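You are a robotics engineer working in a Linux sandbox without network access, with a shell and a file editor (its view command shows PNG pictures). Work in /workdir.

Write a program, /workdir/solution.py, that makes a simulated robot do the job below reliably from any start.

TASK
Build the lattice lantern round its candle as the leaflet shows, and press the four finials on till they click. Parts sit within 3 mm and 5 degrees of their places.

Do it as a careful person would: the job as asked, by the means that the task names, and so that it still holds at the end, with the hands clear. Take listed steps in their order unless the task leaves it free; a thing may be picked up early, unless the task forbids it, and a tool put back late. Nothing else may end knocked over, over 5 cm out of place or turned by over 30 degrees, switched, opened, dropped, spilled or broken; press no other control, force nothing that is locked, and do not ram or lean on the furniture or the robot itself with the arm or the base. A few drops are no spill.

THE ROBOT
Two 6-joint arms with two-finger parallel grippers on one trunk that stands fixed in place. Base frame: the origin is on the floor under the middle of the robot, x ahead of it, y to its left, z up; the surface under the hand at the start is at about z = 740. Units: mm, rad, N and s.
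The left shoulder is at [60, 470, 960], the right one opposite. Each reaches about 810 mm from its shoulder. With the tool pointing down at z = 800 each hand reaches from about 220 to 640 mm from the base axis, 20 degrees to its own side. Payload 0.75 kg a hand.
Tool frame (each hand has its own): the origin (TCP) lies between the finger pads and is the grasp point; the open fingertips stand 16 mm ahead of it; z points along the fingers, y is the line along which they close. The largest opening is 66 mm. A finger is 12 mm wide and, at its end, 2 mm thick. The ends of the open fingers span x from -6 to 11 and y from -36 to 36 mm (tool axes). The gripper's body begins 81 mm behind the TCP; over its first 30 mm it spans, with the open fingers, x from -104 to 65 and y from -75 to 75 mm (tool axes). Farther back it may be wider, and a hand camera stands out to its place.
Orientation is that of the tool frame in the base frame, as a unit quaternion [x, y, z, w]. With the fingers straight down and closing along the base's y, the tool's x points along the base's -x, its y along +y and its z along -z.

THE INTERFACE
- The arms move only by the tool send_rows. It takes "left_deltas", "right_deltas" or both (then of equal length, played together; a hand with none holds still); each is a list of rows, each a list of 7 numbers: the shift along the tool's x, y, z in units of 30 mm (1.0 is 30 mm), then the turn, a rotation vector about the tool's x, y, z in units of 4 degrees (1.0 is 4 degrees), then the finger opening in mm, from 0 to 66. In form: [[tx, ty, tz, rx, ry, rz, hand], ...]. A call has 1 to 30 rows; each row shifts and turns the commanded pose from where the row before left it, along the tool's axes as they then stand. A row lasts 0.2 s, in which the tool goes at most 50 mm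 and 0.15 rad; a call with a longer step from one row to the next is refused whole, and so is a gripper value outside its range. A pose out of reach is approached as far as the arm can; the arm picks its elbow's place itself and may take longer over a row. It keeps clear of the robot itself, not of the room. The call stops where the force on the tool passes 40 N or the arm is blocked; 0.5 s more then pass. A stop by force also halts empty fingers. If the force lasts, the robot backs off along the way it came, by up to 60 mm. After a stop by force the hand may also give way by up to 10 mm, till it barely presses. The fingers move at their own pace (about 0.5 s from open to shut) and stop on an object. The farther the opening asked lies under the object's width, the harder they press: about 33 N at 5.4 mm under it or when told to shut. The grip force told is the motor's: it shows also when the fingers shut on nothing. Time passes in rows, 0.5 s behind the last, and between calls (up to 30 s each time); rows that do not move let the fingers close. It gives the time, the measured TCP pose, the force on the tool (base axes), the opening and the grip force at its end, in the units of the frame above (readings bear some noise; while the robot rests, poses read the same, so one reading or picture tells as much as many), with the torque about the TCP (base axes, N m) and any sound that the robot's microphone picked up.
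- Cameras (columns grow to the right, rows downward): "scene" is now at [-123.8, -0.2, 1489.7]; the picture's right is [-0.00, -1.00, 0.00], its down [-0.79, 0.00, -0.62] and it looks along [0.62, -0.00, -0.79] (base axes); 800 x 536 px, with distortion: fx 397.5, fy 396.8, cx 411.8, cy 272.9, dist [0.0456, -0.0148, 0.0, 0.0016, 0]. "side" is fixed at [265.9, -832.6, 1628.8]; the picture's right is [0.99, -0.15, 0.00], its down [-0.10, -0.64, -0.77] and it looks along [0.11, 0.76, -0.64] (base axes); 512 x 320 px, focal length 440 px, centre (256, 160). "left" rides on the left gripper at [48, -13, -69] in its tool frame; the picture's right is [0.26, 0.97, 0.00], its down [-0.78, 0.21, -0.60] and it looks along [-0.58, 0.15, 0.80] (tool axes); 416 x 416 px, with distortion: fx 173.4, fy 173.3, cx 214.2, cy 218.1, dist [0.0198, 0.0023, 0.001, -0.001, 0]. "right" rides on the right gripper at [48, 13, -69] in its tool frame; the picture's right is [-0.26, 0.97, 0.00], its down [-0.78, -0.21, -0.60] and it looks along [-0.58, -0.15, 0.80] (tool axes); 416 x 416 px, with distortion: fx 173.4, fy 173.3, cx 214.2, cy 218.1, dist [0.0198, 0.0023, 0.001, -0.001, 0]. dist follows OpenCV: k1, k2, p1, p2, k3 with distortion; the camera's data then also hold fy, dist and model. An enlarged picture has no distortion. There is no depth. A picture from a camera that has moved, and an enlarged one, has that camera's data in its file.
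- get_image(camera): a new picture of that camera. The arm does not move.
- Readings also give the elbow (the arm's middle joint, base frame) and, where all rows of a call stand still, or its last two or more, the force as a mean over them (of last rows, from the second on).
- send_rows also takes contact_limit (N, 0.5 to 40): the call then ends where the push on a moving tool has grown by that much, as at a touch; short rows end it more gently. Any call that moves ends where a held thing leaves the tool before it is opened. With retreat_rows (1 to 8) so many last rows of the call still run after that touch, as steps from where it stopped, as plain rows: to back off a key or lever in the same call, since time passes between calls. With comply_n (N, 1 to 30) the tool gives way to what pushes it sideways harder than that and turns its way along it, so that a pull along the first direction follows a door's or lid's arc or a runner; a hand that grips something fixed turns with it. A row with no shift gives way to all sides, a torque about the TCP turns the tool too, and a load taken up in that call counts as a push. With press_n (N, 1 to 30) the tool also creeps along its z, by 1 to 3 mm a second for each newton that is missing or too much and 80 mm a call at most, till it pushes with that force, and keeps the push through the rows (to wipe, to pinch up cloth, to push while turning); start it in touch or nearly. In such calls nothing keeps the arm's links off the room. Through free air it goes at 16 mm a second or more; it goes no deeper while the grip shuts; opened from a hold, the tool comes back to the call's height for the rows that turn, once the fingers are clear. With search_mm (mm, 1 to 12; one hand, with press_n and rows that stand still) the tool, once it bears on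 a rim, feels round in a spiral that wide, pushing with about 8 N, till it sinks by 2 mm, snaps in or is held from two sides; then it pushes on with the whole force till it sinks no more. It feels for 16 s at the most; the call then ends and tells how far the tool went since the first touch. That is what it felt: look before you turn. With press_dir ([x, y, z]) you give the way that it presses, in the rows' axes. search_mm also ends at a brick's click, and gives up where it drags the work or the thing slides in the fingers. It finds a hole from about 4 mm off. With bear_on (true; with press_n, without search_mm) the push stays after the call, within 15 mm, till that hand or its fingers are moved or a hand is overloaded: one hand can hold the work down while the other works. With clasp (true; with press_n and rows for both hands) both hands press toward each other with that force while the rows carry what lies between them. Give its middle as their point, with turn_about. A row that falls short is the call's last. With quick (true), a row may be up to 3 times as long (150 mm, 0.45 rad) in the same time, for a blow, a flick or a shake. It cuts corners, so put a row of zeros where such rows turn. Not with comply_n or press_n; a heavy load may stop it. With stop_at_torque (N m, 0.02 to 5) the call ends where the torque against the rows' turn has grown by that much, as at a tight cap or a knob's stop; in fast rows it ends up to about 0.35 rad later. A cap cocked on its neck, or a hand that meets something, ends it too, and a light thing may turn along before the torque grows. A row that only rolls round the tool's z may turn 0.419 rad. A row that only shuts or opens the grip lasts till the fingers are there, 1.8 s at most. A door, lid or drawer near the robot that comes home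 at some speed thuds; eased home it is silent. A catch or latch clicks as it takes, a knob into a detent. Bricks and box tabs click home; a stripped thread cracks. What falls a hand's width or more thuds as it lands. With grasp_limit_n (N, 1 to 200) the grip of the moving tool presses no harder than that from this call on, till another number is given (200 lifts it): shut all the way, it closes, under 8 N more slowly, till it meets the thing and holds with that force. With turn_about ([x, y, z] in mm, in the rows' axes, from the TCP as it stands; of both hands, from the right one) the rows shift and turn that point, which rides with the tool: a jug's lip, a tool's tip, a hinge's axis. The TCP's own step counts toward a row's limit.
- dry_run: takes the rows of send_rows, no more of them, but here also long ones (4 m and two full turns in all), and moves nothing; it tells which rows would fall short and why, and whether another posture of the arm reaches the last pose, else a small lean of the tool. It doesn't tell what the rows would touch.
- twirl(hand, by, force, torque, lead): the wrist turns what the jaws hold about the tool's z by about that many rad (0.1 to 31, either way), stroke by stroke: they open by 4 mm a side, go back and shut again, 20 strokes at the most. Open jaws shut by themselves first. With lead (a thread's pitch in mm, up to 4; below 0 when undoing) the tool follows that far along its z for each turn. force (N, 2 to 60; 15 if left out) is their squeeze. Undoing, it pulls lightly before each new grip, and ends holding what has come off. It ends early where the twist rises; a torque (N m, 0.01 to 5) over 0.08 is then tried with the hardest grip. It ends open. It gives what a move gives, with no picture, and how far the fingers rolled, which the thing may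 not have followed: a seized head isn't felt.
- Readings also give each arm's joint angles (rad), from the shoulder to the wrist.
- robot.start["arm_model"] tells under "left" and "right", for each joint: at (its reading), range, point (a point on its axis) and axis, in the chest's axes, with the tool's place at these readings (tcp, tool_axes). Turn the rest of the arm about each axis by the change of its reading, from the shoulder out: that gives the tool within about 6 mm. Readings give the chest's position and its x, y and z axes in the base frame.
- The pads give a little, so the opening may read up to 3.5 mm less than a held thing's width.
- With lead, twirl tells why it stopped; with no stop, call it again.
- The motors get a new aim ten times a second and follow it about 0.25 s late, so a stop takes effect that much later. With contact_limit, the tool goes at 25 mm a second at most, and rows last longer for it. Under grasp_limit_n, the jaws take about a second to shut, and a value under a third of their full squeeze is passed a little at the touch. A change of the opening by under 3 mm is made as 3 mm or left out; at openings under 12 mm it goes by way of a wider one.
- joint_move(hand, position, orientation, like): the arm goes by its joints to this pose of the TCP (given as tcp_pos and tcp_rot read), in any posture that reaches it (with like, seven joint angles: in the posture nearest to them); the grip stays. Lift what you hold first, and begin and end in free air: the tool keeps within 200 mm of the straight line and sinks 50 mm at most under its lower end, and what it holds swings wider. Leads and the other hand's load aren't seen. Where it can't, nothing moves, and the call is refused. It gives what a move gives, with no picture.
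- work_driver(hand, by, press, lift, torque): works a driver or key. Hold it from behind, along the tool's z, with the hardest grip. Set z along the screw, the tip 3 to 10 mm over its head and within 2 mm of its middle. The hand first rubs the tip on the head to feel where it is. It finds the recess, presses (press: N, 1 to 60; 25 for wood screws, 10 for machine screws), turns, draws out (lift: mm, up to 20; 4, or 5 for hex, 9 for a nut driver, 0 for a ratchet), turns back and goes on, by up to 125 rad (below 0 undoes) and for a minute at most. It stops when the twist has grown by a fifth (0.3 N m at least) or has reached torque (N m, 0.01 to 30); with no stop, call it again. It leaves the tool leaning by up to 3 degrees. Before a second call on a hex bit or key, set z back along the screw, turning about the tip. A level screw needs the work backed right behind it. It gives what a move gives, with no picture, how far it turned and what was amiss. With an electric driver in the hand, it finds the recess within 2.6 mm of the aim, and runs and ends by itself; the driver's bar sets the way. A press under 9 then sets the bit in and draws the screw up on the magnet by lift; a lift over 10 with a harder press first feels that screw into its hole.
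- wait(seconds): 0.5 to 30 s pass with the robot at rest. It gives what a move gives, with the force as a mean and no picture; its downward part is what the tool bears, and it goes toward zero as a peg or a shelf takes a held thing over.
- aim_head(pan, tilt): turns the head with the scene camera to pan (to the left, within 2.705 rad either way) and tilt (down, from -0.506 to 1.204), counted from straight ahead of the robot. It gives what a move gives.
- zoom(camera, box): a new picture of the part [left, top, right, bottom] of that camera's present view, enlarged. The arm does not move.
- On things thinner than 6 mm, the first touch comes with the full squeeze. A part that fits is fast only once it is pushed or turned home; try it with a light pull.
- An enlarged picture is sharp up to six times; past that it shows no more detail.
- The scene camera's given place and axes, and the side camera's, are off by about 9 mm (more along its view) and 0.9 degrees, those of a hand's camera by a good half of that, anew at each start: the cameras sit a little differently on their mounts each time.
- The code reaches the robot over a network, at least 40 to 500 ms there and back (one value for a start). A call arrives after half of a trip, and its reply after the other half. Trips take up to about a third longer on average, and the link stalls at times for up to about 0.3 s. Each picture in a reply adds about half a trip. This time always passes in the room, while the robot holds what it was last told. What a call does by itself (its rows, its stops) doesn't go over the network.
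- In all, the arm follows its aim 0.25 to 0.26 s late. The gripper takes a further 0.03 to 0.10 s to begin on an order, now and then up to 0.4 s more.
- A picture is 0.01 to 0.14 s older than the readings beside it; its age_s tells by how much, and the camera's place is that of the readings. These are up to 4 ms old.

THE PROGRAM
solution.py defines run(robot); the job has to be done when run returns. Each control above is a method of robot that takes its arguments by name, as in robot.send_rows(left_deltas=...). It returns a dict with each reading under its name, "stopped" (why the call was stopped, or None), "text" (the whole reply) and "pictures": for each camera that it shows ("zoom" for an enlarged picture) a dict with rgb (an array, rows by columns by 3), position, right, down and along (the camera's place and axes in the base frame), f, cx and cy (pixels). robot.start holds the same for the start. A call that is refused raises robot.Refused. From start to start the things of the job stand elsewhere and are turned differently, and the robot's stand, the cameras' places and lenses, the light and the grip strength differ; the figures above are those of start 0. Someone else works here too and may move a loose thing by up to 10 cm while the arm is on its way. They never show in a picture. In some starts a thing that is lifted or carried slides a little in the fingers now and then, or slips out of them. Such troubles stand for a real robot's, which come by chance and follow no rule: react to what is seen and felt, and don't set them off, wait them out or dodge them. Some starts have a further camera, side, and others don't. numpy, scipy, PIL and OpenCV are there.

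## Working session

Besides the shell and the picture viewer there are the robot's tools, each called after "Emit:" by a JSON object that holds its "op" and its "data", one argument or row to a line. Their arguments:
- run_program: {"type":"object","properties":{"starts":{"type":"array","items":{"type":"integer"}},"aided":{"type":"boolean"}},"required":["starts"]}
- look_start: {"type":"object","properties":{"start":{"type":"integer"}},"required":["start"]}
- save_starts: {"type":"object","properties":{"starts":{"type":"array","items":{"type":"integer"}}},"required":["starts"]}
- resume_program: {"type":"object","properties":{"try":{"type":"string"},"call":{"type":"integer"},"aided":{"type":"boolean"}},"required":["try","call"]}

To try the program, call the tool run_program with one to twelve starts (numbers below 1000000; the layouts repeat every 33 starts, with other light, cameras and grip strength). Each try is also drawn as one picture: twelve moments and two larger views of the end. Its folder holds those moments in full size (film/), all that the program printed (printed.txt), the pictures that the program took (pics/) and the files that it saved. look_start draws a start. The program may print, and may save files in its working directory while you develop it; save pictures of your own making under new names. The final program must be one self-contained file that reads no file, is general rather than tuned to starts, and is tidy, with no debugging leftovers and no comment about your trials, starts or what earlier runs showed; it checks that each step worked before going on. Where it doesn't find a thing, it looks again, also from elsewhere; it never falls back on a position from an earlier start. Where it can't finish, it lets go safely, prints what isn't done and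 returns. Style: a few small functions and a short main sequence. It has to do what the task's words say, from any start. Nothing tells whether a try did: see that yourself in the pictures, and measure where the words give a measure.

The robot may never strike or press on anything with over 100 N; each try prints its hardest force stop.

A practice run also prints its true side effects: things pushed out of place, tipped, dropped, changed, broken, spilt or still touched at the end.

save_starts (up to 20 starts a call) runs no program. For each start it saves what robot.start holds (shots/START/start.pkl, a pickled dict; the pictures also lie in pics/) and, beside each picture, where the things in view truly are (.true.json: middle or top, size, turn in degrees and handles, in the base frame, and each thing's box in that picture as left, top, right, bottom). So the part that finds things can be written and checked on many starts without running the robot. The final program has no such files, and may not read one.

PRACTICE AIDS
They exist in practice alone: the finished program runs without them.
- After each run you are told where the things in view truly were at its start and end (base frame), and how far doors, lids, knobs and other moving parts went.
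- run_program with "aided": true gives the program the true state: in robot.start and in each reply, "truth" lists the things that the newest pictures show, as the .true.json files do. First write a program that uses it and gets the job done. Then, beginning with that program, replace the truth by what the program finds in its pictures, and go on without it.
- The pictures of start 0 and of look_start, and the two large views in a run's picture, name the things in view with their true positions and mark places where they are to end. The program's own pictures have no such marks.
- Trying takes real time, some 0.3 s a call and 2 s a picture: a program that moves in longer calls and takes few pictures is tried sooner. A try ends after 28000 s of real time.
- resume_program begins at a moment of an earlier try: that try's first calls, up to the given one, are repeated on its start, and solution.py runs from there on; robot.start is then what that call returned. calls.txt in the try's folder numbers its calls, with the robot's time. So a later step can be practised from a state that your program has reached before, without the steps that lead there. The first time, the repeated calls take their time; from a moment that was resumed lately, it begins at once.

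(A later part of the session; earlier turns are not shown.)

```bash
cd /workdir; cat src/30_vision.py src/40_search.py src/45_bench.py
```

```text
# ---------------------------------------------------------------- matching shapes to pictures

def edges_in_sight(eye, shape, where, cover):
    points, tangents = shape.outline(apply(inv(where), eye))
    points, tangents = apply(where, points), tangents @ where[:3, :3].T
    for other, place in [(shape, where), *cover]:
        back = inv(place)
        keep = ~other.hides(apply(back, eye), apply(back, points))
        points, tangents = points[keep], tangents[keep]
    return points, tangents


class View:
    """An enlarged picture, and the pose of the camera that took it."""

    def __init__(self, picture):
        self.image = cv2.GaussianBlur(np.float32(picture["rgb"]), (0, 0), 0.8)
        self.focal, self.centre = picture["f"], np.array([picture["cx"], picture["cy"]], float)
        axes = np.array([picture["right"], picture["down"], picture["along"]]).T
        self.pose = pose(picture["position"], Rotation.from_matrix(axes).as_matrix())

    def project(self, points):
        local = apply(inv(self.pose), points)
        return local[..., :2] / np.maximum(local[..., 2:], 1) * self.focal + self.centre

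    def edges(self, shape, where, cover):
        """The edge points of a shape that show in the picture, and their directions."""
        points, tangents = edges_in_sight(self.pose[:3, 3], shape, where, cover)
        pixels = self.project(points)
        keep = ((pixels > 4) & (pixels < np.array(self.image.shape[1::-1]) - 5)).all(1)
        keep &= apply(inv(self.pose), points)[:, 2] > 8
        return points[keep], tangents[keep]

    def across(self, points, tangents, reach):
        """Contrast along the normal of each edge point, and how its pixel moves that way per mm."""
        pixels = self.project(points)
        along = self.project(points + 0.01 * tangents) - pixels
        along /= np.linalg.norm(along, axis=1, keepdims=True) + 1e-12
        normal = along[:, ::-1] * [1, -1]
        rate = np.stack([((self.project(points + 0.01 * e) - pixels) * normal).sum(1) * 100
                         for e in np.eye(3)], 1)
        line = pixels[:, None] + np.arange(-reach - 1, reach + 2)[:, None] * normal[:, None]
        colour = np.mean([cv2.remap(self.image, np.float32(line + k * along[:, None]), None, cv2.INTER_LINEAR,
                                    borderMode=cv2.BORDER_REPLICATE) for k in (-2, 0, 2)], 0)
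        change = np.linalg.norm(colour[:, 2:] - colour[:, :-2], axis=2) / 2
        return change / (cv2.blur(colour.mean(2), (9, 1))[:, 1:-1] + 40), rate


def coarse_step(contrast, rates, sigma):
    """The twist within about two sigma that lays most edge points on edges, by annealed sampling."""
    rng = np.random.default_rng(0)
    reach, contrast = contrast.shape[1] // 2, contrast / (contrast + 0.12)
    tried = np.vstack([np.zeros(6), rng.normal(size=(3000, 6)) * sigma])
    blur = 0.24 * np.median(np.linalg.norm(rates * sigma, axis=1))
    while True:
        width = max(blur, 0.7)
        ridge = (cv2.GaussianBlur(contrast, (0, 1), width, sigmaY=0.01)
                 - 0.7 * cv2.GaussianBlur(contrast, (0, 1), 3 * width, sigmaY=0.01))
        columns = np.clip(np.rint(tried @ rates.T).astype(int) + reach, 0, 2 * reach)
        score = ridge[np.arange(len(ridge)), columns].mean(1) * (1 - 0.015 * ((tried / sigma) ** 2).sum(1))
        best = tried[np.argsort(-score)[:60]]
        if blur <= 0.7:
            return best[0]
        scatter = inv(rates.T @ rates * 4 / len(rates) / width ** 2 + np.diag(4 / sigma ** 2))
        tried = np.vstack([best, np.repeat(best, 14, 0) + rng.normal(size=(840, 6)) @ np.linalg.cholesky(scatter).T])
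        blur *= 0.62


def nearest_edges(contrast, width):
    """For each edge point: the offset of the likeliest edge in pixels, and a weight for it."""
    reach, inner = contrast.shape[1] // 2, contrast[:, 1:-1]
    merit = ((inner >= contrast[:, :-2]) & (inner > contrast[:, 2:])) * inner / (inner + 0.12)
    merit = merit * np.exp(-0.5 * (np.arange(1 - reach, reach) / (width + 1)) ** 2)
    column = merit.argmax(1) + 1
    a, b, c = (contrast[np.arange(len(contrast)), column + k] for k in (-1, 0, 1))
    offset = column - reach + np.clip(0.5 * (a - c) / np.minimum(a - 2 * b + c, -1e-9), -0.5, 0.5)
    return offset, (merit.max(1) > 0) * b ** 2 / (b ** 2 + 0.04 ** 2) / (1 + (offset / width) ** 2) ** 2


def match(views, body, pivot, sigma, cover=()):
    """Moves a rigid body, a list of (shape, pose), onto the edges in the views.

    Sigma is its uncertainty about the pivot. Returns the move, the share of its edges that were
    found, and the information that the views give about a twist of the moved pivot."""
    def measure(twist, reach):
        frame = pivot @ from_twist(twist)
        placed = [(shape, frame @ inv(pivot) @ where) for shape, where in body]
        contrasts, rates = [np.zeros((0, 2 * reach + 1), np.float32)], [np.zeros((0, 6))]
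        for view, (i, part) in itertools.product(views, enumerate(placed)):
            points, tangents = view.edges(*part, [*placed[:i], *placed[i + 1:], *cover])
            if len(points):
                contrast, rate = view.across(points, tangents, reach)
                rate = rate @ pivot[:3, :3]
                contrasts.append(contrast)
                rates.append(np.c_[rate, np.cross((points - frame[:3, 3]) @ pivot[:3, :3], rate)])
        return np.vstack(contrasts), np.vstack(rates)

    twist, reach = np.zeros(6), 2
    for stage, size in enumerate((0, 1, 1 / 3, 3, 2, 1.5, 1.2, 1.2)):
        contrast, rates = measure(twist, reach)
        if len(rates) < 8:
            return np.eye(4), 0.0, np.zeros((6, 6))
        if stage == 0:
            reach = int(np.clip(2.5 * np.percentile(np.linalg.norm(rates * sigma, axis=1), 90), 7, 90))
        elif stage < 3:
            twist = twist + coarse_step(contrast, rates, sigma * size)
            reach = max(reach // 3, 7) if stage == 1 else 7
        else:
            offset, weight = nearest_edges(contrast, size)
            information = rates.T @ (rates * weight[:, None]) / 4
            twist = twist + np.linalg.solve(information + np.diag(sigma ** -2),
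                                            rates.T @ (weight * offset) / 4 - twist / sigma ** 2)
    return pivot @ from_twist(twist) @ inv(pivot), weight.mean(), information


# ---------------------------------------------------------------- searching the table

# Middle and width of each colour's redness, yellowness and lightness, against the table top.
COLOURS = {"walnut": ((0.185, 0.13, -0.95), (0.06, 0.08, 0.55)),
           "cherry": ((0.22, 0.15, -0.25), (0.05, 0.06, 0.30)),
           "maple": ((0.16, 0.23, -0.40), (0.055, 0.075, 0.60)),
           "pine": ((0.135, 0.32, -0.50), (0.05, 0.07, 0.75)),
           "brass": ((0.14, 0.62, -0.60), (0.13, 0.42, 0.95)),
           "flame": ((0.20, 0.38, -0.50), (0.08, 0.15, 0.40)),
           "wax": ((0.02, 0.05, -0.05), (0.06, 0.10, 0.55)),
           "table": ((-0.01, 0.0, -0.10), (0.06, 0.07, 0.60))}
CELL = 3.0
GRID = np.stack(np.meshgrid(np.arange(220, 790, CELL), np.arange(-540, 570, CELL), [0.0], indexing="ij"), -1)[:, :, 0]


def sample(view, image, points):
    pixels = np.float32(view.project(points).reshape(-1, 2))
    values = [cv2.remap(image, chunk[None], None, cv2.INTER_LINEAR)[0]
              for chunk in np.array_split(pixels, len(pixels) // 30000 + 1)]
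    return np.concatenate(values).reshape(np.shape(points)[:-1] + image.shape[2:])


def silhouettes(view, placed, grown=0.0):
    mask = np.zeros(view.image.shape[:2], np.uint8)
    for shape, where in placed:
        for hull in shape.hulls:
            cv2.fillConvexPoly(mask, cv2.convexHull(np.int32(np.rint(view.project(apply(where, hull))))), 1)
    return cv2.distanceTransform(1 - mask, cv2.DIST_L2, 3) <= grown


def table_white(view):
    seen = sample(view, view.image, GRID.reshape(-1, 3) + [0, 0, TABLE])
    grey = seen[np.ptp(seen, axis=1) < 0.2 * seen.max(1)]
    return np.median(grey[grey[:, 1] > 0.6 * np.percentile(grey[:, 1], 90)], 0)


def colour_map(view, colour):
    """How well each pixel fits a colour."""
    red, green, blue = np.log((view.image + 8) / (table_white(view) + 8)).transpose(2, 0, 1)
    mean, width = np.float32(COLOURS[colour])
    shade = 1 - 0.6 * np.minimum(green, 0)
    misfit = np.square((np.dstack([(red - green) / shade, (green - blue) / shade, green]) - mean) / width)
    return np.float32(np.exp(-0.5 * np.square(misfit).sum(2)))


def edge_maps(view):
    """How strong an edge lies near each pixel, for eight directions of its course."""
    dx, dy = (cv2.Sobel(view.image, -1, k, 1 - k) / 8 for k in (1, 0))
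    xx, xy, yy = (dx * dx).sum(2), (dx * dy).sum(2), (dy * dy).sum(2)
    light = cv2.blur(view.image.mean(2), (7, 7)) + 40
    maps = []
    for angle in np.arange(8) * np.pi / 8:
        c, s = float(np.cos(angle)), float(np.sin(angle))
        along = np.maximum(c * c * xx + 2 * c * s * xy + s * s * yy, 0)
        strength = np.maximum(np.sqrt(abs(xx + yy - along)) - np.sqrt(along), 0) / light
        maps.append(cv2.blur(cv2.dilate(strength / (strength + 0.05), np.ones((3, 3))), (3, 3)))
    return maps


def likeness(view, body, known):
    """How well the colours of a body show at its spots, and not round about it."""
    spots = [(colour, apply(where, spot)) for shape, where in body for colour, spot in shape.spots]
    maps = {colour: colour_map(view, colour) for colour in dict(spots)}
    free = ~silhouettes(view, known, 1)
    scale = view.focal / np.linalg.norm(spots[0][1] - view.pose[:3, 3])
    around = silhouettes(view, body, 9 * scale) & ~silhouettes(view, body, 3 * scale) & free
    inside = np.mean([sample(view, maps[colour], spot) for colour, spot in spots])
    return inside * (1 - maps[spots[0][0]][around].sum() / (around.sum() + 1))


def likely_places(view, body, rests, known, cells):
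    """Where on the table a body may be, likeliest first; for each place its likeliest resting poses."""
    explained = silhouettes(view, known, 1)
    colours = {colour: np.where(explained, np.float32(0.3), colour_map(view, colour))
               for colour in {colour for shape, _ in body for colour, _ in shape.spots}}
    edges = [np.where(explained, np.float32(0.3), strength) for strength in edge_maps(view)]
    scores = np.zeros((len(rests), len(cells)))
    for rest, score in zip(rests, scores):
        spots = [(colours[name], apply(rest @ where, spot)) for shape, where in body for name, spot in shape.spots]
        left, missing = np.arange(len(cells)), np.zeros(len(cells))
        for fits, spot in spots:
            if len(left):
                missing[left] += (1 - sample(view, fits, cells[left] + spot)) / len(spots)
                left = left[missing[left] < 0.48]
        if len(left):
            middle = cells[left[missing[left].argmin()]]
            placed = [(shape, shift(*middle) @ rest @ where) for shape, where in body]
            points, tangents = map(np.vstack, zip(*[edges_in_sight(view.pose[:3, 3], *part, placed)
                                                    for part in placed]))
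            course = view.project(points + tangents) - view.project(points)
            bins = np.rint(np.arctan2(course[:, 1], course[:, 0]) * 8 / np.pi).astype(int) % 8
            picked = np.unique(np.linspace(0, len(points) - 1, 70).astype(int))
            score[left] = (1 - missing[left]) * np.mean(
                [sample(view, edges[bins[i]], cells[left] + points[i] - middle) for i in picked], 0)
    best = scores.max(0)
    while best.max() > 0.18:
        distance = np.linalg.norm(cells - cells[best.argmax()], axis=1)
        near = np.flatnonzero(distance < 8)
        yield [shift(*cells[near[scores[k, near].argmax()]]) @ rests[k]
               for k in np.argsort(-scores[:, near].max(1))[:6] if scores[k, near].max() > 0]
        best[distance < 17] = 0


# ---------------------------------------------------------------- what is on the bench

class Trouble(Exception):
    """A step did not work out."""


def resting(count, span, *attitudes):
    """Poses on the table at the origin: each attitude at so many headings."""
    return [shift(z=TABLE) @ turn("z", span * k / count) @ attitude
            for attitude in attitudes or [np.eye(4)] for k in range(count)]


def lying(radius, length):
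    return shift(z=radius) @ turn("y", QUARTER) @ shift(z=-length / 2)


LOOSE = {CROWN: (1, resting(18, QUARTER, shift(z=6))),
         GRILLE: (1, resting(12, QUARTER)),
         SOCKET: (1, resting(1, 0)),
         CANDLE: (1, resting(1, 0)),
         FINIAL: (4, resting(24, 4 * QUARTER, lying(9, 25)))}


def corners_of(placed):
    return np.vstack([apply(where, hull) for shape, where in placed for hull in shape.hulls])


def middle_of(placed):
    corners = corners_of(placed)
    return (corners.min(0) + corners.max(0)) / 2


def moved(move, placed):
    return [(shape, move @ where) for shape, where in placed]


class Thing:
    def __init__(self, shape, where, state="loose"):
        self.shape, self.pose, self.state = shape, where, state  # fixed, racked, loose, held or built


class Bench:
    """The things on the table, in the frame of the head camera, levelled to the table top."""

    def __init__(self, robot):
        self.robot, self.things, self.cells = robot, [], GRID.reshape(-1, 3)
        robot.aim_head(pan=0.0, tilt=0.9)
        self.wide = View(robot.get_image(camera="scene")["pictures"]["scene"])

    def all(self, *kinds):
        """The things that have one of these shapes or states."""
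        return [thing for thing in self.things if thing.shape in kinds or thing.state in kinds]

    def placed(self, *left_out):
        return [(thing.shape, thing.pose) for thing in self.things
                if thing not in left_out and thing.state not in ("held", *left_out)]

    def view(self, points, margin=10):
        """The head camera's picture of these points."""
        pixels = self.wide.project(points)
        size = np.array(self.wide.image.shape[1::-1])
        half = size * np.clip(((np.ptp(pixels, axis=0) / 2 + margin) / size).max(), 1 / 12, 1 / 2)
        middle = np.clip((pixels.min(0) + pixels.max(0)) / 2, half, size - half)
        box = [int(v) for v in (*(middle - half), *(middle + half))]
        view = View(self.robot.zoom(camera="scene", box=box)["pictures"]["zoom"])
        view.pose = self.wide.pose
        return view

    def overview(self):
        return self.view(self.cells + [0, 0, TABLE], 4)

    def search(self, overview, body, rests, sigma, tries=4):
        """The pose of a body that the overview shows and a closer picture bears out, or None."""
        known = self.placed()
        for poses in itertools.islice(likely_places(overview, body, rests, known, self.cells), tries):
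            view = self.view(corners_of(moved(poses[0], body)))
            pivot = pose(middle_of(moved(poses[0], body)), overview.pose[:3, :3] if sigma[2] > 9 else np.eye(3))
            fits = [(*match([view], moved(where, body), pivot, sigma, known), where) for where in poses]
            move, quality, _, where = max(fits, key=lambda fit: fit[1])
            colours = likeness(view, moved(move @ where, body), known)
            trace("search", body[0][0].name, (move @ where)[:3, 3], quality, colours)
            if quality > 0.42 and colours > 0.58:
                return move @ where
        return None

    def level(self, overview, standing):
        """Corrects the camera's height and tilt so that these things stand flat on the table."""
        places = np.array([thing.pose[:3, 3] for thing in standing])
        middle = self.wide.pose[:3, 3]
        weight, pull = inv(np.diag([15.0, DEG, DEG]) ** 2), np.zeros(3)
        for thing, place in zip(standing, places):
            x, y, _ = place - middle
            effect = np.array([[1, y, -x], [0, 1, 0], [0, 0, 1]])
            trust = effect.T @ np.diag([0.7, 0.2 * DEG, 0.2 * DEG] ** np.array(-2.0))
            weight += trust @ effect
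            pull += trust @ [TABLE - place[2], thing.pose[1, 2], -thing.pose[0, 2]]
        move = pose(middle) @ from_twist(np.r_[0, 0, np.linalg.solve(weight, pull), 0]) @ pose(-middle)
        self.wide.pose = overview.pose = move @ self.wide.pose
        for thing in self.things:
            thing.pose = move @ thing.pose

    def find_fixtures(self):
        """Finds the racks with their parts, the base and the table's edges."""
        overview, standing = self.overview(), []
        for shape, parts, rests in ((POST_RACK, [(POST, slot) for slot in POST_SLOTS], resting(1, 0)),
                                    (PANE_RACK, [(PANE, slot) for slot in PANE_SLOTS], resting(1, 0)),
                                    (BASE, [], resting(18, QUARTER))):
            where = self.search(overview, [(shape, np.eye(4)), *parts], rests, spread(3, 3, 15, 1, 1, 2))
            if where is None:
                raise Trouble(f"the {shape.name} was not found")
            standing.append(Thing(shape, where, "fixed" if parts else "built"))
            self.things += [standing[-1]] + [Thing(part, where @ slot, "racked") for part, slot in parts]
            self.level(overview, standing)
        self.base = standing[-1]
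        self.find_edges(overview)

    def find_edges(self, overview):
        """The table's near and side edges, from the bare top in front of the racks."""
        bare = sample(overview, colour_map(overview, "table"), GRID + [0, 0, TABLE]) > 0.5
        x, y = GRID[:, 0, 0], GRID[0, :, 1]
        racks = np.array([rack.pose[:2, 3] for rack in self.all(POST_RACK, PANE_RACK)])
        between = (y > racks[:, 1].min()) & (y < racks[:, 1].max())
        rows = np.flatnonzero((bare[:, between].mean(1) < 0.3) & (x < racks[:, 0].min() - 30))
        front = x[rows.max() + 1] if len(rows) else x[0]
        off = bare[(x > front) & (x < front + 200)].mean(0) < 0.12
        right = np.max(y, where=off & (y < racks[:, 1].min() - 90), initial=y[0])
        left = np.min(y, where=off & (y > racks[:, 1].max() + 90), initial=y[-1])
        self.low, self.high = np.array([front, right]), np.array([racks[:, 0].max() + 300, left])
        self.cells = self.cells[((self.cells[:, :2] > self.low - 9) & (self.cells[:, :2] < self.high + 30)).all(1)]

    def survey(self):
        """Checks the loose things, and searches for those that are gone or have not been seen."""
        overview = self.overview()
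        for shape, (count, rests) in LOOSE.items():
            sigma = spread(3, 3, 4, 3, 3, 3) if shape is CROWN else spread(3, 3, 1, 0.6, 0.6, 7)
            while len(self.all(shape)) < count:
                where = self.search(overview, [(shape, np.eye(4))], rests, sigma)
                if where is None:
                    break
                self.things.append(Thing(shape, where))
```

```bash
cd /workdir; cat src/50_arm.py src/60_room.py src/65_plan.py src/98_debug.py
```

```text
# ---------------------------------------------------------------- an arm

UPPER_ARM, FOREARM, HAND = np.array([59.55, 0, 300]), 300.0, 199.8
LOWEST = np.array([-2.0, -1.7, 0.62, -2.6, 0.3, -2.95])  # the joint ranges in which the arm moves well
HIGHEST = np.array([2.0, 1.17, 2.9, 2.6, 2.1, 2.95])
LEVERS = np.array([550, 550, 400, 250, 300, 100])  # about how far a joint moves a held part, per rad


def hand_spheres(opening, sign):
    """Spheres (x, y, z, radius) that cover the hand, in its own frame."""
    spheres = []
    for z, side in itertools.product((15, 12, 8, 3, -4, -12, -21, -31, -41, -50), (-1, 1)):
        radius = min(1 + 0.165 * (16 - z), 8.5)
        half = min(5 + 0.33 * (16 - z), 22) - radius
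        spheres += [(1 + x, side * (opening / 2 + 0.085 * (16 - z) + radius), z, radius) for x in (-half, 0, half)]
    spheres += [(x, y, -68, 14) for x in (-9, 9) for y in range(-56, 57, 14)]
    spheres += [(x, y, z, 20) for x in (-8, 8) for y in (-18, 18) for z in (-92, -115)]
    spheres += [(x, y, -104, 21) for x in (-45, -68, -86) for y in (-7, 7)]
    spheres += [(49, 13 * sign, -68, 14), (30, 13 * sign, -68, 8)]
    return np.array(spheres + [(0, 0, z, 34) for z in (-145, -170, -200)])


class Arm:
    """Kinematics with what has been learnt of this arm's errors, and moves that allow for its friction."""

    def __init__(self, robot, side):
        self.robot, self.side, self.sign = robot, side, -1 if side == "left" else 1
        self.shoulder = np.array([60.0, -470.0 * self.sign, 960.0])
        self.errors = np.zeros(15)  # of the joints' zeros, the shoulder's place and the camera's mount
        self.read(robot.start)
        self.lens = View(robot.start["pictures"][side])
        self.mount = inv(self.nominal(self.q)) @ self.lens.pose
        self.opening = self.width
        self.aim = self.q.copy()  # a joint rests anywhere within its play of its aim
        self.play = np.array([4, 10, 12, 5, 5, 5]) * 1e-3
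        self.doubt = np.tile(np.diag([8e-3, 2e-3]) ** 2, (6, 1, 1))

    def links(self, q):
        q = np.moveaxis(q * [self.sign, 1, 1, self.sign, 1, self.sign], -1, 0)
        elbow = pose(self.shoulder) @ turn("z", q[0]) @ turn("y", q[1]) @ pose(UPPER_ARM) @ turn("y", q[2])
        wrist = elbow @ shift(z=FOREARM) @ turn("z", q[3]) @ turn("y", q[4]) @ turn("z", q[5])
        return elbow, wrist @ shift(z=HAND)

    def nominal(self, q):
        return self.links(q)[1]

    def tool(self, q=None, errors=None):
        errors = self.errors if errors is None else errors
        return pose(errors[6:9]) @ self.nominal((self.q if q is None else q) + errors[:6])

    def camera(self, q=None, errors=None):
        return self.tool(q, errors) @ self.mount @ from_twist((self.errors if errors is None else errors)[9:])

    def joints_for(self, tool):
        """The joint readings that give a tool pose, or an array of them; a stretched elbow if out of reach."""
        wrist = tool[..., :3, 3] - HAND * tool[..., :3, 2] - self.shoulder - self.errors[6:9]
        x, y, z = np.moveaxis(wrist, -1, 0)
        length, crook = np.linalg.norm(UPPER_ARM), np.arctan2(UPPER_ARM[0], UPPER_ARM[2])
        bend = np.arccos(np.clip((x * x + y * y + z * z - length ** 2 - FOREARM ** 2) / (2 * length * FOREARM), -1, 1))
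        waist = np.arctan2(y, x)
        lift = np.arctan2(np.hypot(x, y), z) - np.arctan2(FOREARM * np.sin(bend), length + FOREARM * np.cos(bend))
        m = turn("y", -lift - bend) @ turn("z", -waist) @ tool
        q = np.stack([waist, lift - crook, bend + crook, np.arctan2(m[..., 1, 2], m[..., 0, 2]),
                      np.arccos(np.clip(m[..., 2, 2], -1, 1)), np.arctan2(m[..., 2, 1], -m[..., 2, 0])], -1)
        return q * [self.sign, 1, 1, self.sign, 1, self.sign] - self.errors[:6]

    def read(self, reply):
        """Takes in a reply; the coarse joint readings are refined by the tool's."""
        q = np.delete(np.array(reply[self.side + "_joint angles"], float), 2)
        told = pose(reply[self.side + "_tcp_pos"], Rotation.from_quat(reply[self.side + "_tcp_rot"]).as_matrix())
        back, noise = inv(self.nominal(q)), np.array([0.1] * 3 + [1e-3] * 3)
        rates = np.array([to_twist(back @ m) for m in self.nominal(q + 1e-5 * np.eye(6))]).T / 1e-5 / noise[:, None]
        self.q = q + np.linalg.solve(rates.T @ rates + np.eye(6) / 6e-4 ** 2,
                                     rates.T @ (to_twist(back @ told) / noise))
        self.width, self.reply = reply[self.side + "_grip_width"], reply

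    def send(self, aims, **options):
        """One row for each aim. Tells whether all of them ran."""
        poses = self.nominal(np.vstack([self.aim, *aims]))
        units = np.array([30.0] * 3 + [4 * DEG] * 3)
        rows = [[*map(float, to_twist(step) / units), float(self.opening)] for step in inv(poses[:-1]) @ poses[1:]]
        for first in range(0, len(rows), 30):
            self.read(self.robot.send_rows(**{self.side + "_deltas": rows[first:first + 30]}, **options))
            if self.reply["stopped"]:
                trace("STOPPED", self.reply["stopped"])
                self.lose_aim()
                return False
        self.aim = np.array(aims[-1])
        return True

    def lose_aim(self):
        self.aim = self.q.copy()
        self.doubt = np.tile(np.diag([8e-3, 2e-3]) ** 2, (6, 1, 1))

    def follow(self, path, speed=30.0, free=True):
        """Runs from where the arm is through these joint poses, at about so many mm a row.

        Each joint is led by its play. In free air, what the joints did improves the estimate of it."""
        start, path = self.q, np.vstack([self.q, path])
        steps = np.array([apart(a, b) for a, b in zip(self.nominal(path[:-1]), self.nominal(path[1:]))])
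        length = np.r_[0, np.cumsum(np.maximum(steps[:, 0] / speed, steps[:, 1] / min(0.11, speed / 200)) + 1e-9)]
        count = int(length[-1] * 1.15) + 1 + 2 * (length[-1] > 2)
        pace = np.minimum(np.minimum(np.arange(count), np.arange(count)[::-1]) + 1, 3)
        wanted = np.array([np.interp(np.cumsum(pace) / pace.sum() * length[-1], length, q) for q in path.T]).T
        moving = (np.ptp(path, axis=0) * LEVERS > 0.15)
        way = np.sign(np.diff(np.vstack([start, wanted]), axis=0)) * moving
        aims = wanted + way * self.play
        if not self.send([*aims, aims[-1], aims[-1], wanted[-1]]):
            return False
        if free:
            self.learn_play(aims[-1], way[-1], self.q - start, np.ptp(path, axis=0))
        return True

    def learn_play(self, aim, way, went, travel):
        for j in np.flatnonzero(way):
            self.doubt[j] += np.diag([0.03 * travel[j] + 3e-4, min(0.01 * travel[j], 1e-3) + 2e-4]) ** 2
            surprise = self.q[j] - (aim[j] - way[j] * self.play[j])
            if abs(went[j]) < 4e-4 and travel[j] < 0.01:
                surprise -= way[j] * 5e-4
            effect = np.array([1, -way[j]])
            gain = self.doubt[j] @ effect / (effect @ self.doubt[j] @ effect + 4e-4 ** 2)
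            self.doubt[j] -= np.outer(gain, effect @ self.doubt[j])
            self.aim[j] += gain[0] * surprise
            self.play[j] = np.clip(self.play[j] + gain[1] * surprise, 1e-3, 0.025)

    def line(self, tool, speed=15.0, free=True):
        """Moves the tool straight to a pose."""
        start = self.tool()
        twist = to_twist(inv(start) @ tool)
        count = int(np.linalg.norm(twist[:3]) / 5 + np.linalg.norm(twist[3:]) / 0.05) + 1
        path = self.joints_for(np.array([start @ from_twist(twist * (k + 1) / count) for k in range(count)]))
        if path[:, 2].min() < 0.35 or abs(np.diff(np.vstack([self.q, path]), axis=0)).max() > 0.5:
            raise Trouble("a pose is out of reach")
        return self.follow(path, speed, free)

    def settle(self, tool, tip=(0, 0, 0), within=0.3):
        """Corrects the pose until a point that rides with the tool is where it should be."""
        for _ in range(5):
            miss = np.linalg.norm(apply(self.tool(), tip) - apply(tool, tip))
            trace("   settle", miss, (self.q - self.joints_for(tool)) * 1e3, self.play * 1e3)
            if miss < within and apart(self.tool(), tool)[1] < 0.02 * within:
                return
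            self.line(tool, 5.0)

    def grip(self, opening, **options):
        self.opening = float(np.clip(opening, 0, 66))
        self.send([self.aim] * 3, **options)

    def view(self, points=None):
        """The hand camera's picture of these points, or of all that it sees."""
        self.lens.pose, size = self.camera(), np.array(self.lens.image.shape[1::-1])
        pixels = np.clip([[0, 0], size] if points is None else self.lens.project(points), 8, size - 8)
        half = np.clip(np.ptp(pixels, axis=0).max() / 2 + 8, size[0] / 12, size[0] / 2)
        middle = np.clip((pixels.min(0) + pixels.max(0)) / 2, half, size - half)
        box = [int(v) for v in (*(middle - half), *(middle + half))]
        view = View(self.robot.zoom(camera=self.side, box=box)["pictures"]["zoom"])
        view.pose = self.lens.pose
        return view

    def fingers(self):
        return hand_shape(self.width), self.tool()

    def spheres(self, q, opening):
        """Centres and radii of spheres that cover hand and forearm, for an array of joint poses."""
        elbow, tool = (pose(self.errors[6:9]) @ link for link in self.links(q + self.errors[:6]))
        hand = hand_spheres(opening, self.sign)
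        forearm = apply(elbow, [(0, 0, z) for z in range(60, 280, 40)])
        return np.concatenate([apply(tool, hand[:, :3]), forearm], -2), np.r_[hand[:, 3], [38] * 6]


# ---------------------------------------------------------------- moving about without touching

def obstacles(bench, *left_out):
    """The things, with the table, the robot's deck, the leaflet behind and what stands on the next table."""
    back = max(corners_of(bench.placed())[:, 0].max() + 18, corners_of([(PANE_RACK, bench.all(PANE_RACK)[0].pose)])[:, 0].max() + 55)
    room = (Shape().block(2000, TABLE - 100, TABLE).block((200, 700), TABLE, 845)
            .block((600, 300), TABLE, TABLE + 45, (600, bench.high[1] + 335)))
    leaflet = Shape().block((100, 900), 0, 300, (100, 0))
    return [*bench.placed(*left_out), (room, np.eye(4)), (leaflet, shift(back, 0, TABLE) @ turn("y", 15 * DEG))]


def clearance(centres, radii, placed):
    """For each set of spheres, its distance from the nearest thing, up to 30 mm."""
    gaps = np.full(centres.shape[:-1], 30.0)
    for shape, where in placed:
        corners = corners_of([(shape, where)])
        near = ((centres > corners.min(0) - 68) & (centres < corners.max(0) + 68)).all(-1)
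        gaps[near] = np.minimum(gaps[near], shape.distance(apply(inv(where), centres[near]))
                                - np.broadcast_to(radii, gaps.shape)[near])
    return gaps.min(-1)


def slack(q):
    """How far joint poses are inside the ranges."""
    return np.minimum(q - LOWEST, HIGHEST - q).min(-1)


def route(arm, goal, placed, load=None):
    """Joint poses from the arm's to the goal that keep it and its load, (shape, pose in the hand), clear."""
    def gaps_along(path):
        centres, radii = arm.spheres(path, max(arm.width, 1))
        gaps = clearance(centres, radii, placed)
        if load:
            points = np.vstack([load[0].points[::3], *load[0].hulls])
            gaps = np.minimum(gaps, clearance(apply(arm.tool(path) @ load[1], points), 0, placed))
        return gaps

    ends = np.array([arm.q, goal])
    allowed = np.minimum(gaps_along(ends), 20) - 1
    options = [np.array([[0, -a, c, 0, -c / 2, 0], [0, -b, c, 0, -c / 2, 0]]) for a, b, c in itertools.product(
        (0, 0.1, 0.2, 0.35, 0.5), (0, 0.1, 0.2, 0.35, 0.5), (0, 0.25, 0.5))]
    best = (-np.inf, None)
    for raised in sorted(options, key=lambda option: abs(option).sum()):
        vias = np.vstack([arm.q, np.maximum(ends + raised, np.minimum(LOWEST, ends)), goal])
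        path = np.vstack([np.linspace(a, b, int((abs(b - a) * LEVERS).max() / 10) + 2)[1:]
                          for a, b in zip(vias, vias[1:])])
        from_ends = (abs(path[:, None] - ends) * LEVERS).max(2)
        spare = (gaps_along(path) - np.minimum((allowed + 0.2 * from_ends).min(1), 19)).min()
        if spare > best[0]:
            best = (spare, path)
        if spare >= 0:
            break
    if best[0] < -6:
        raise Trouble("there is no clear way")
    return best[1]


def travel(arm, tool, placed, load=None):
    if not arm.follow(route(arm, arm.joints_for(tool), placed, load), 25 if load else 35):
        raise Trouble("the arm was stopped on its way")


def parked(arm):
    return shift(240, -540 * arm.sign, 1080) @ turn("y", np.pi)


def clear_the_view(arm):
    """Folds the arm aside before anything is known about the table: up first, then round."""
    goal = arm.joints_for(parked(arm))
    above = np.r_[arm.q[0], goal[1:]]
    arm.follow(np.vstack([np.linspace(arm.q, above, 20), np.linspace(above, goal, 20)]))


# ---------------------------------------------------------------- learning an arm's errors

PRIOR = np.r_[[0.035] * 6, 10, 10, 10, 3, 3, 3, [0.5 * DEG] * 3]


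def camera_rates(arm, q):
    back = inv(arm.camera(q))
    return np.array([to_twist(back @ arm.camera(q, arm.errors + step)) for step in np.diag(PRIOR) * 1e-3]).T * 1e3


def lookouts(arm, bench, targets, distance, count=500):
    """Joint poses in which the hand camera sees one of the targets, well clear of everything."""
    rng = np.random.default_rng(1)
    tools = (turn("z", rng.uniform(-np.pi, np.pi, count)) @ turn("y", np.pi - rng.uniform(0, 1.0, count))
             @ turn("z", rng.uniform(-np.pi, np.pi, count)))
    tools[:, :3, 3] = np.array(targets)[rng.integers(len(targets), size=count)] - apply(tools, [(-25, 0, distance)])[:, 0]
    q = arm.joints_for(tools)
    q = q[(slack(q) > 0.05) & (abs(q[:, 3]) < 1.5)]
    return q[clearance(*arm.spheres(q, 66), obstacles(bench)) > 29]


def calibrate(arm, bench):
    """Looks at the racks and the base from several sides, and fits the arm's errors to what it saw."""
    marks = bench.placed("loose")
    targets = [middle_of([mark]) for mark in marks if mark[0] in (BASE, POST_RACK, PANE_RACK)]
    options = list(lookouts(arm, bench, targets, 210, 1200))[:120]
    rates = [camera_rates(arm, q) for q in options]
    floor, known, looks = np.diag(spread(0.4, 0.4, 0.4, 0.12, 0.12, 0.12) ** 2), np.eye(15), []
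    for _ in range(12):
        gains = [np.linalg.slogdet(known + r.T @ inv(floor) @ r)[1] - abs(q - arm.q).sum() / 2
                 for q, r in zip(options, rates)]
        goal, _ = options.pop(np.argmax(gains)), rates.pop(np.argmax(gains))
        travel(arm, arm.tool(goal), obstacles(bench))
        view, rate = arm.view(), camera_rates(arm, arm.q)
        sigma = np.sqrt(np.diag(rate @ inv(known) @ rate.T + 4 * floor))
        move, quality, information = match([view], marks, view.pose, sigma, [arm.fingers(), *bench.placed("fixed", "racked", "built")])
        trace("calib", arm.q, quality, to_twist(inv(view.pose) @ move @ view.pose) / spread(1, 1, 1, 1, 1, 1), sigma / spread(1, 1, 1, 1, 1, 1))
        if quality < 0.5:
            continue
        looks.append((arm.q, inv(move) @ view.pose, inv(inv(information + np.diag(sigma ** -2)) + floor)))
        for _ in range(3):
            known, pull = np.eye(15), -arm.errors / PRIOR
            for q, seen, weight in looks:
                rate = camera_rates(arm, q)
                known += rate.T @ weight @ rate
                pull += rate.T @ weight @ to_twist(inv(arm.camera(q)) @ seen)
            arm.errors = arm.errors + PRIOR * np.linalg.solve(known, pull)
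        if len(looks) == 7:
            trace("errors", arm.errors / PRIOR, np.sqrt(np.diag(inv(known))))
            for q, seen, weight in looks:
                trace("   residual", to_twist(inv(arm.camera(q)) @ seen) / spread(1, 1, 1, 1, 1, 1))
            return
    raise Trouble(f"the {arm.side} hand's camera could not be matched to the table")


# ---------------------------------------------------------------- choosing hand, grip and place

def pinches(spots, yaws, tilts, beyond=5.0):
    """Tool poses in a part's frame whose fingertips reach so far beyond a spot on it."""
    return np.array([yaw @ pose(spot) @ turn("y", np.pi - tilt * DEG) @ shift(z=beyond - 16)
                     for yaw in yaws for spot in spots for tilt in tilts])


class Handling:
    """How a part is held: by which grips, at what width, with how much room to either side, and how
    deep it goes into its place. Its twins are the turns that leave it the same."""

    def __init__(self, grips, width, room, depth, twins, best_tilt=10):
        self.grips, self.width, self.room, self.depth, self.twins = grips, width, room, depth, twins
        self.costs = ((np.arccos(-grips[:, 2, 2]) / DEG - best_tilt) / 45) ** 2


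HANDLING = {
    BASE: Handling(pinches([(0, 0, 26.5)], ROUND, (0, 10, 20), 2.0), 58, 4, 0, SQUARE),
    SOCKET: Handling(pinches([(0, 0, 15)], ROUND, range(0, 61, 10)), 48, 8, 6, ROUND),
    CANDLE: Handling(pinches([(0, 0, 37)], ROUND, range(0, 71, 10)), 37, 9, 19, ROUND),
    POST: Handling(pinches([(0, 0, 112)], SQUARE, range(0, 61, 5)), 20, 7, 15, SQUARE[:1]),
    PANE: Handling(pinches([(x, 0, 124) for x in (-24, -12, 0, 12, 24)], SQUARE[::2], range(0, 71, 7)),
                   5, 7, 130, SQUARE[::2]),
    CROWN: Handling(pinches([(x, y, 8) for x in (-15, 0, 15) for y in (-53, 53)], SQUARE, range(0, 51, 10), 4.0),
                    34, 8, 25, SQUARE),
    GRILLE: Handling(pinches([(0, 0, 28)], ROUND, range(0, 61, 10)), 20, 8, 6, SQUARE),
    FINIAL: Handling(pinches([(0, 0, 10)], ROUND, range(30, 101, 10), 3.5), 18, 6, 11, ROUND, 50)}
HANDLING[BASE] = Handling(pinches([(0, 0, 27.5)], ROUND, range(0, 61, 10), 0.0), 58, 4, 0, SQUARE)
STAND_OFF = 40.0


def strain(arm, tools, lift):
    """How badly the arm is placed for these tool poses, for backing off them and for lifting from them."""
    q = arm.joints_for(np.array([tools, tools @ shift(z=-STAND_OFF), shift(z=lift) @ tools]))
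    spare = np.where(np.ptp(q, axis=0).max(-1) < 0.9, slack(q).min(0), -1)
    return np.where(spare > 0, 12 * np.maximum(0.35 - spare, 0) ** 2, np.inf)


def lift_of(thing):
    """How far a thing is raised before it is carried off."""
    return 42.0 if thing.shape is PANE else 28.0


def reach_costs(arm, thing, goals, rise):
    """The cost of moving a thing to each of the goals, in each of its turns, by each of its grips."""
    how = HANDLING[thing.shape]
    taking = strain(arm, thing.pose @ how.grips, lift_of(thing)) + how.costs
    costs = np.full((len(goals), len(how.twins), len(taking)), np.inf)
    able = np.isfinite(taking)
    if able.any():
        tools = np.array(goals)[:, None, None] @ how.twins[:, None] @ how.grips[able]
        costs[..., able] = taking[able] + strain(arm, tools, rise)
    return costs


def trace(*values):
    with np.printoptions(precision=2, suppress=True, linewidth=200):
        print(*[round(float(v), 2) if isinstance(v, (float, np.floating)) else v for v in values])
```

```bash
cd /workdir; cat dev/lib.py dev/fake.py dev/x3.py dev/t10.py dev/plot.py dev/mont.py; ls runs; ls shots/0 shots/0/pics; cat shots/0/pics/*scene.true.json | head -c 3500
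```

```text
"""dev loader: from lib import *"""
import glob,json,pickle,os,sys,time
from PIL import Image
_src=''.join(open(f).read() for f in sorted(glob.glob('/workdir/src/[0-9]*.py')))
exec(compile(_src,'src','exec'),globals())
np.set_printoptions(precision=2,suppress=True,linewidth=160)
from mont import mont
def load(path):
    path=path[:-4] if path.endswith('.png') else path
    d=json.load(open(path+'.json'));d['rgb']=np.array(Image.open(path+'.png').convert('RGB'));v=View(d);v.rgb=d['rgb'];return v
def draw(view,placed,scale=1,color=(0,255,0),cover=()):
    im=getattr(view,'rgb',None)
    if im is None: im=np.uint8(view.image)
    im=cv2.resize(im,None,fx=scale,fy=scale,interpolation=cv2.INTER_CUBIC)
    for i,(sh,O) in enumerate(placed):
        P,D=view.edges(sh,O,placed[:i]+placed[i+1:]+list(cover))
        for u in (view.project(P)+.5)*scale-.5: cv2.circle(im,(int(round(u[0]*8)),int(round(u[1]*8))),7,color,-1,cv2.LINE_AA,3)
    return Image.fromarray(im)
def truth(s):
    return json.load(open(f'/workdir/shots/{s%33}/pics/000_scene.true.json'))['things']
def fit_dims(maker,params,items,sigma=(5,5,5,2,2,2),iters=6,prior=2.0,verbose=True):
    """items: list of [views, pose, cover]; every item has its own pose."""
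    names=list(params);x=np.array([params[k] for k in names],float);x0=x.copy()
    sg=spread(*sigma);M0=[it[1] for it in items];tw=np.zeros((len(items),6))
    for width in [3,2]+[1.3]*(iters-2):
        sh=maker(**dict(zip(names,x)));alt=[maker(**dict(zip(names,x+1e-4*e))) for e in np.eye(len(x))]
        n=len(x)+6*len(items);H=np.zeros((n,n));g=np.zeros(n);H[:len(x),:len(x)]=np.eye(len(x))/prior**2;g[:len(x)]=(x0-x)/prior**2;rr=[]
        for k,it in enumerate(items):
            M=it[1];sl=np.r_[np.arange(len(x)),len(x)+6*k+np.arange(6)]
            H[sl[-6:],sl[-6:]]+=sg**-2.;g[sl[-6:]]-=tw[k]/sg**2
            for v in it[0]:
                eye=apply(inv(M),v.pose[:3,3]);P0,_=sh.outline(eye);P,D=v.edges(sh,M,it[2] if len(it)>2 else ())
                if not len(P): continue
                idx=np.linalg.norm(apply(M,P0)[None]-P[:,None],axis=2).argmin(1)
                S,G=v.across(P,D,8);r,w=nearest_edges(S,width);cols=[]
                for a in alt:
                    P1=a.outline(eye)[0]
                    cols.append((((P1-P0)[idx]@M[:3,:3].T)*G).sum(1)*1e4 if len(P1)==len(P0) else np.zeros(len(P)))
                J=np.c_[np.array(cols).T,G,np.cross(P-M[:3,3],G)]
                H[np.ix_(sl,sl)]+=J.T@(J*w[:,None]);g[sl]+=J.T@(w*r);rr.append((np.sum(w*r*r),np.sum(w),len(w)))
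        d=np.linalg.solve(H,g);x=x+d[:len(x)];tw+=d[len(x):].reshape(-1,6)
        for k,it in enumerate(items): it[1]=pose(M0[k][:3,3]+tw[k,:3],Rotation.from_rotvec(tw[k,3:]).as_matrix()@M0[k][:3,:3])
    sd=np.sqrt(np.diag(np.linalg.inv(H)));a=np.sum(rr,0)
    if verbose: print(' '.join(f'{k}={v:.2f}({s:.2f})' for k,v,s in zip(names,x,sd)),'rms',np.sqrt(a[0]/a[1]).round(2),'q',(a[1]/a[2]).round(2))
    return dict(zip(names,x))
from lib import *
class Fake:
    def __init__(s,start):
        d=f'/workdir/runs/009_start{start}/pics/';s.vs=[load(f) for f in sorted(glob.glob(d+'*zoom.png'))]
        f=sorted(glob.glob(d+'*scene.json'))[-1];s.cam=json.load(open(f));s.cam['rgb']=np.array(Image.open(f[:-4]+'png').convert('RGB'));s.n=0
    def aim_head(s,**k): pass
    def get_image(s,camera): return {'pictures':{'scene':s.cam}}
    def zoom(s,camera,box):
        s.n+=1;k=800/(box[2]-box[0]);f=s.cam['f']*k;c=(np.array([s.cam['cx'],s.cam['cy']])-box[:2])*k
        out=np.zeros((538,800,3),np.uint8)
        for i,v in enumerate([View(s.cam)]+s.vs):
            a=f/v.focal;A=np.array([[a,0,c[0]-a*v.centre[0]],[0,a,c[1]-a*v.centre[1]]]);src=s.cam['rgb'] if i==0 else v.rgb
            if a<0.7: src=cv2.GaussianBlur(src,(0,0),.4/a)
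            cv2.warpAffine(src,A,(800,538),out,cv2.INTER_LINEAR,cv2.BORDER_TRANSPARENT)
        return {'pictures':{'zoom':{**s.cam,'rgb':out,'f':f,'cx':c[0],'cy':c[1]}}}


def run(robot):
    import pickle
    arm = Arm(robot, "left"); other = Arm(robot, "right")
    clear_the_view(arm); clear_the_view(other)
    goal = arm.joints_for(shift(440, 60, 900) @ turn("z", -0.8) @ turn("y", np.pi - 0.1))
    up = arm.joints_for(shift(400, 100, 1020) @ turn("z", -0.8) @ turn("y", np.pi - 0.1))
    arm.follow(np.vstack([np.linspace(arm.q, up, 30), np.linspace(up, goal, 30)]))
    log = []
    a0 = arm.aim.copy()
    for k in range(48):
        if k < 8: arm.send([arm.aim] * 2)
        elif k < 28: arm.send([a0 + np.array([0, 0.5, 1.5, 0, 0, 0]) * (k - 8) * 1e-3] * 2)
        elif k < 34: arm.read(robot.wait(seconds=1))
        else: arm.send([arm.aim + np.array([1, 0, 0, 0, 0, 0]) * 1e-3] * 6)
        p = robot.zoom(camera="left", box=[110, 20, 330, 240])["pictures"]["zoom"]
        log.append((arm.aim.copy(), arm.q.copy(), {k: v for k, v in arm.reply.items() if k != "pictures"}, p))
    pickle.dump((log, arm.mount), open("log.pkl", "wb"))
from lib import *
class R: start=pickle.load(open('../shots/12/start.pkl','rb'))
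arms=[Arm(R,'left'),Arm(R,'right')]
seen=set()
for s in range(33):
    T=truth(s);x0,y0=[t for t in T if t['name']=='grooved post'][0]['centre'][:2]
    if (x0,y0) in seen: continue
    seen.add((x0,y0));t0=time.time()
    posts=[Thing(POST,shift(x0,y0,740)@m) for m in POST_SLOTS];panes=[Thing(PANE,shift(x0+3,y0-325,740)@m) for m in PANE_SLOTS]
    sites=np.array([shift(x0+dx,y0+dy,740)@turn('z',a*DEG) for dx in(-55,-30,0) for dy in range(-180,-99,20) for a in (-30,-15,0,15,30,45)])
    tot=0;det=[]
    for things in (posts,panes):
        sh=things[0].shape;goals=(sites[:,None]@np.array(SEATS[sh])).reshape(-1,4,4)
        c=np.array([[reach_costs(a,t,goals,HANDLING[sh].depth+15).min((1,2)).reshape(-1,4) for a in arms] for t in things])
        m=c.min(1);per=np.array([m[np.arange(4),:,list(p)].sum(0) for p in itertools.permutations(range(4))]);det.append(per.min(0));tot=tot+per.min(0)
    print((x0,y0),'feasible posts',np.isfinite(det[0]).sum(),'panes',np.isfinite(det[1]).sum(),'both',np.isfinite(tot).sum(),'of',len(sites),f'{time.time()-t0:.0f}s')
    for k in np.argsort(tot)[:3]: print('   ',sites[k][:2,3]-[x0,y0],round(heading(sites[k])/DEG),det[0][k].round(1),det[1][k].round(1))
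import numpy as np, cv2
def plot(series,out,w=900,h=200,cols=2):
    ims=[]
    for name,ys in series:
        im=np.full((h,w,3),255,np.uint8);lo=min(np.min(y) for y in ys);hi=max(np.max(y) for y in ys)+1e-9
        for y,c in zip(ys,[(200,0,0),(0,0,220),(0,150,0),(0,0,0)]):
            P=np.c_[40+np.arange(len(y))/(len(y)-1)*(w-50),h-10-(np.array(y)-lo)/(hi-lo)*(h-20)].astype(np.int32)
            cv2.polylines(im,[P],False,c,1,cv2.LINE_AA)
            for p in P: cv2.circle(im,tuple(int(a) for a in p),1,c,-1)
        cv2.putText(im,f'{hi:.1f} {name}',(0,12),0,.45,(0,0,0));cv2.putText(im,f'{lo:.1f}',(0,h-4),0,.45,(0,0,0));ims.append(im)
    while len(ims)%cols: ims.append(ims[0]*0)
    cv2.imwrite(out,np.vstack([np.hstack(ims[i:i+cols]) for i in range(0,len(ims),cols)]))
import sys
from PIL import Image
def mont(files,out,cols=2,scale=1.0):
    ims=[Image.open(f).convert('RGB') if isinstance(f,str) else f for f in files]
    if scale!=1: ims=[m.resize((int(m.width*scale),int(m.height*scale)),Image.LANCZOS) for m in ims]
    w=max(m.width for m in ims);h=max(m.height for m in ims)
    W=Image.new('RGB',(w*cols,h*((len(ims)+cols-1)//cols)))
    for i,m in enumerate(ims): W.paste(m,((i%cols)*w,(i//cols)*h))
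    W.save(out)
if __name__=='__main__':
    mont(sys.argv[4:],sys.argv[1],int(sys.argv[2]),float(sys.argv[3]))
003_start0
004_start0
005_start0
006_start12
007_start3
008_start3
009_start33
009_start34
009_start35
009_start36
009_start37
009_start38
009_start39
009_start40
009_start41
009_start42
009_start43
009_start44
010_start7
011_start45
012_start45
013_start45
shots/0:
pics
start.pkl

shots/0/pics:
000_left.json
000_left.png
000_left.true.json
000_right.json
000_right.png
000_right.true.json
000_scene.json
000_scene.png
000_scene.true.json
000_side.json
000_side.png
000_side.true.json
{"time_s": 0.0, "things": [{"name": "lantern base", "centre": [576.0, 92.0, 754.0], "size": [150.0, 150.0, 28.0], "yaw": -99.0, "tilt": 0, "foot_top_z": [740.0, 768.0], "box": [334, 210, 406, 265]}, {"name": "brass candle socket", "centre": [409.0, 171.0, 751.0], "size": [48.0, 48.0, 22.0], "yaw": 29.0, "tilt": 0, "foot_top_z": [740.0, 762.0], "box": [320, 277, 343, 300]}, {"name": "battery candle", "centre": [364.0, -32.0, 774.0], "size": [37.0, 37.0, 68.0], "yaw": 42.0, "tilt": 0, "foot_top_z": [740.0, 808.0], "box": [413, 290, 430, 316]}, {"name": "grooved post", "centre": [441.0, 245.0, 830.0], "size": [20.0, 20.0, 170.0], "yaw": -90.0, "tilt": 0, "foot_top_z": [745.0, 915.0], "box": [282, 226, 306, 278]}, {"name": "grooved post", "centre": [497.0, 245.0, 830.0], "size": [20.0, 20.0, 170.0], "yaw": -90.0, "tilt": 0, "foot_top_z": [745.0, 915.0], "box": [288, 206, 310, 259]}, {"name": "grooved post", "centre": [553.0, 245.0, 830.0], "size": [20.0, 20.0, 170.0], "yaw": -90.0, "tilt": 0, "foot_top_z": [745.0, 915.0], "box": [292, 189, 314, 242]}, {"name": "grooved post", "centre": [609.0, 245.0, 830.0], "size": [20.0, 20.0, 170.0], "yaw": -90.0, "tilt": 0, "foot_top_z": [745.0, 915.0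], "box": [297, 173, 317, 226]}, {"name": "lattice pane", "centre": [444.0, -80.0, 810.0], "size": [97.0, 5.0, 129.0], "yaw": -90.0, "tilt": 0, "foot_top_z": [746.0, 875.0], "box": [421, 241, 469, 273]}, {"name": "lattice pane", "centre": [498.0, -80.0, 810.0], "size": [97.0, 5.0, 129.0], "yaw": -90.0, "tilt": 0, "foot_top_z": [746.0, 875.0], "box": [421, 223, 465, 254]}, {"name": "lattice pane", "centre": [552.0, -80.0, 810.0], "size": [97.0, 5.0, 129.0], "yaw": -90.0, "tilt": 0, "foot_top_z": [746.0, 875.0], "box": [421, 213, 449, 238]}, {"name": "lattice pane", "centre": [606.0, -80.0, 810.0], "size": [97.0, 5.0, 129.0], "yaw": -90.0, "tilt": 0, "foot_top_z": [746.0, 875.0]}, {"name": "crown frame", "centre": [580.0, 390.0, 755.0], "size": [140.0, 140.0, 14.0], "yaw": -158.0, "tilt": 0, "foot_top_z": [748.0, 762.0], "box": [220, 205, 284, 261]}, {"name": "lattice grille", "centre": [353.0, 380.0, 757.0], "size": [84.0, 84.0, 35.0], "yaw": -102.0, "tilt": 0, "foot_top_z": [740.0, 775.0], "box": [204, 289, 259, 329]}, {"name": "finial", "centre": [458.0, -222.0, 749.0], "size": [18.0, 18.0, 25.0], "yaw": -135.0, "tilt": 90, "foot_top_z": [740.0, 758.0], "box": [495, 270, 507, 279]}, {"name": "finial", "centre": [380.0, 56.0, 749.0], "size": [18.0, 18.0, 25.0], "yaw": 72.0, "tilt": 90, "foot_top_z": [740.0, 758.0], "box": [376, 295, 388, 304]}, {"name": "finial", "centre": [433.0, 20.0, 749.0], "size": [18.0, 18.0, 25.0], "yaw": 81.0, "tilt": 90, "foot_top_z": [740.0, 758.0], "box": [393, 276, 405, 286]}]}
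```

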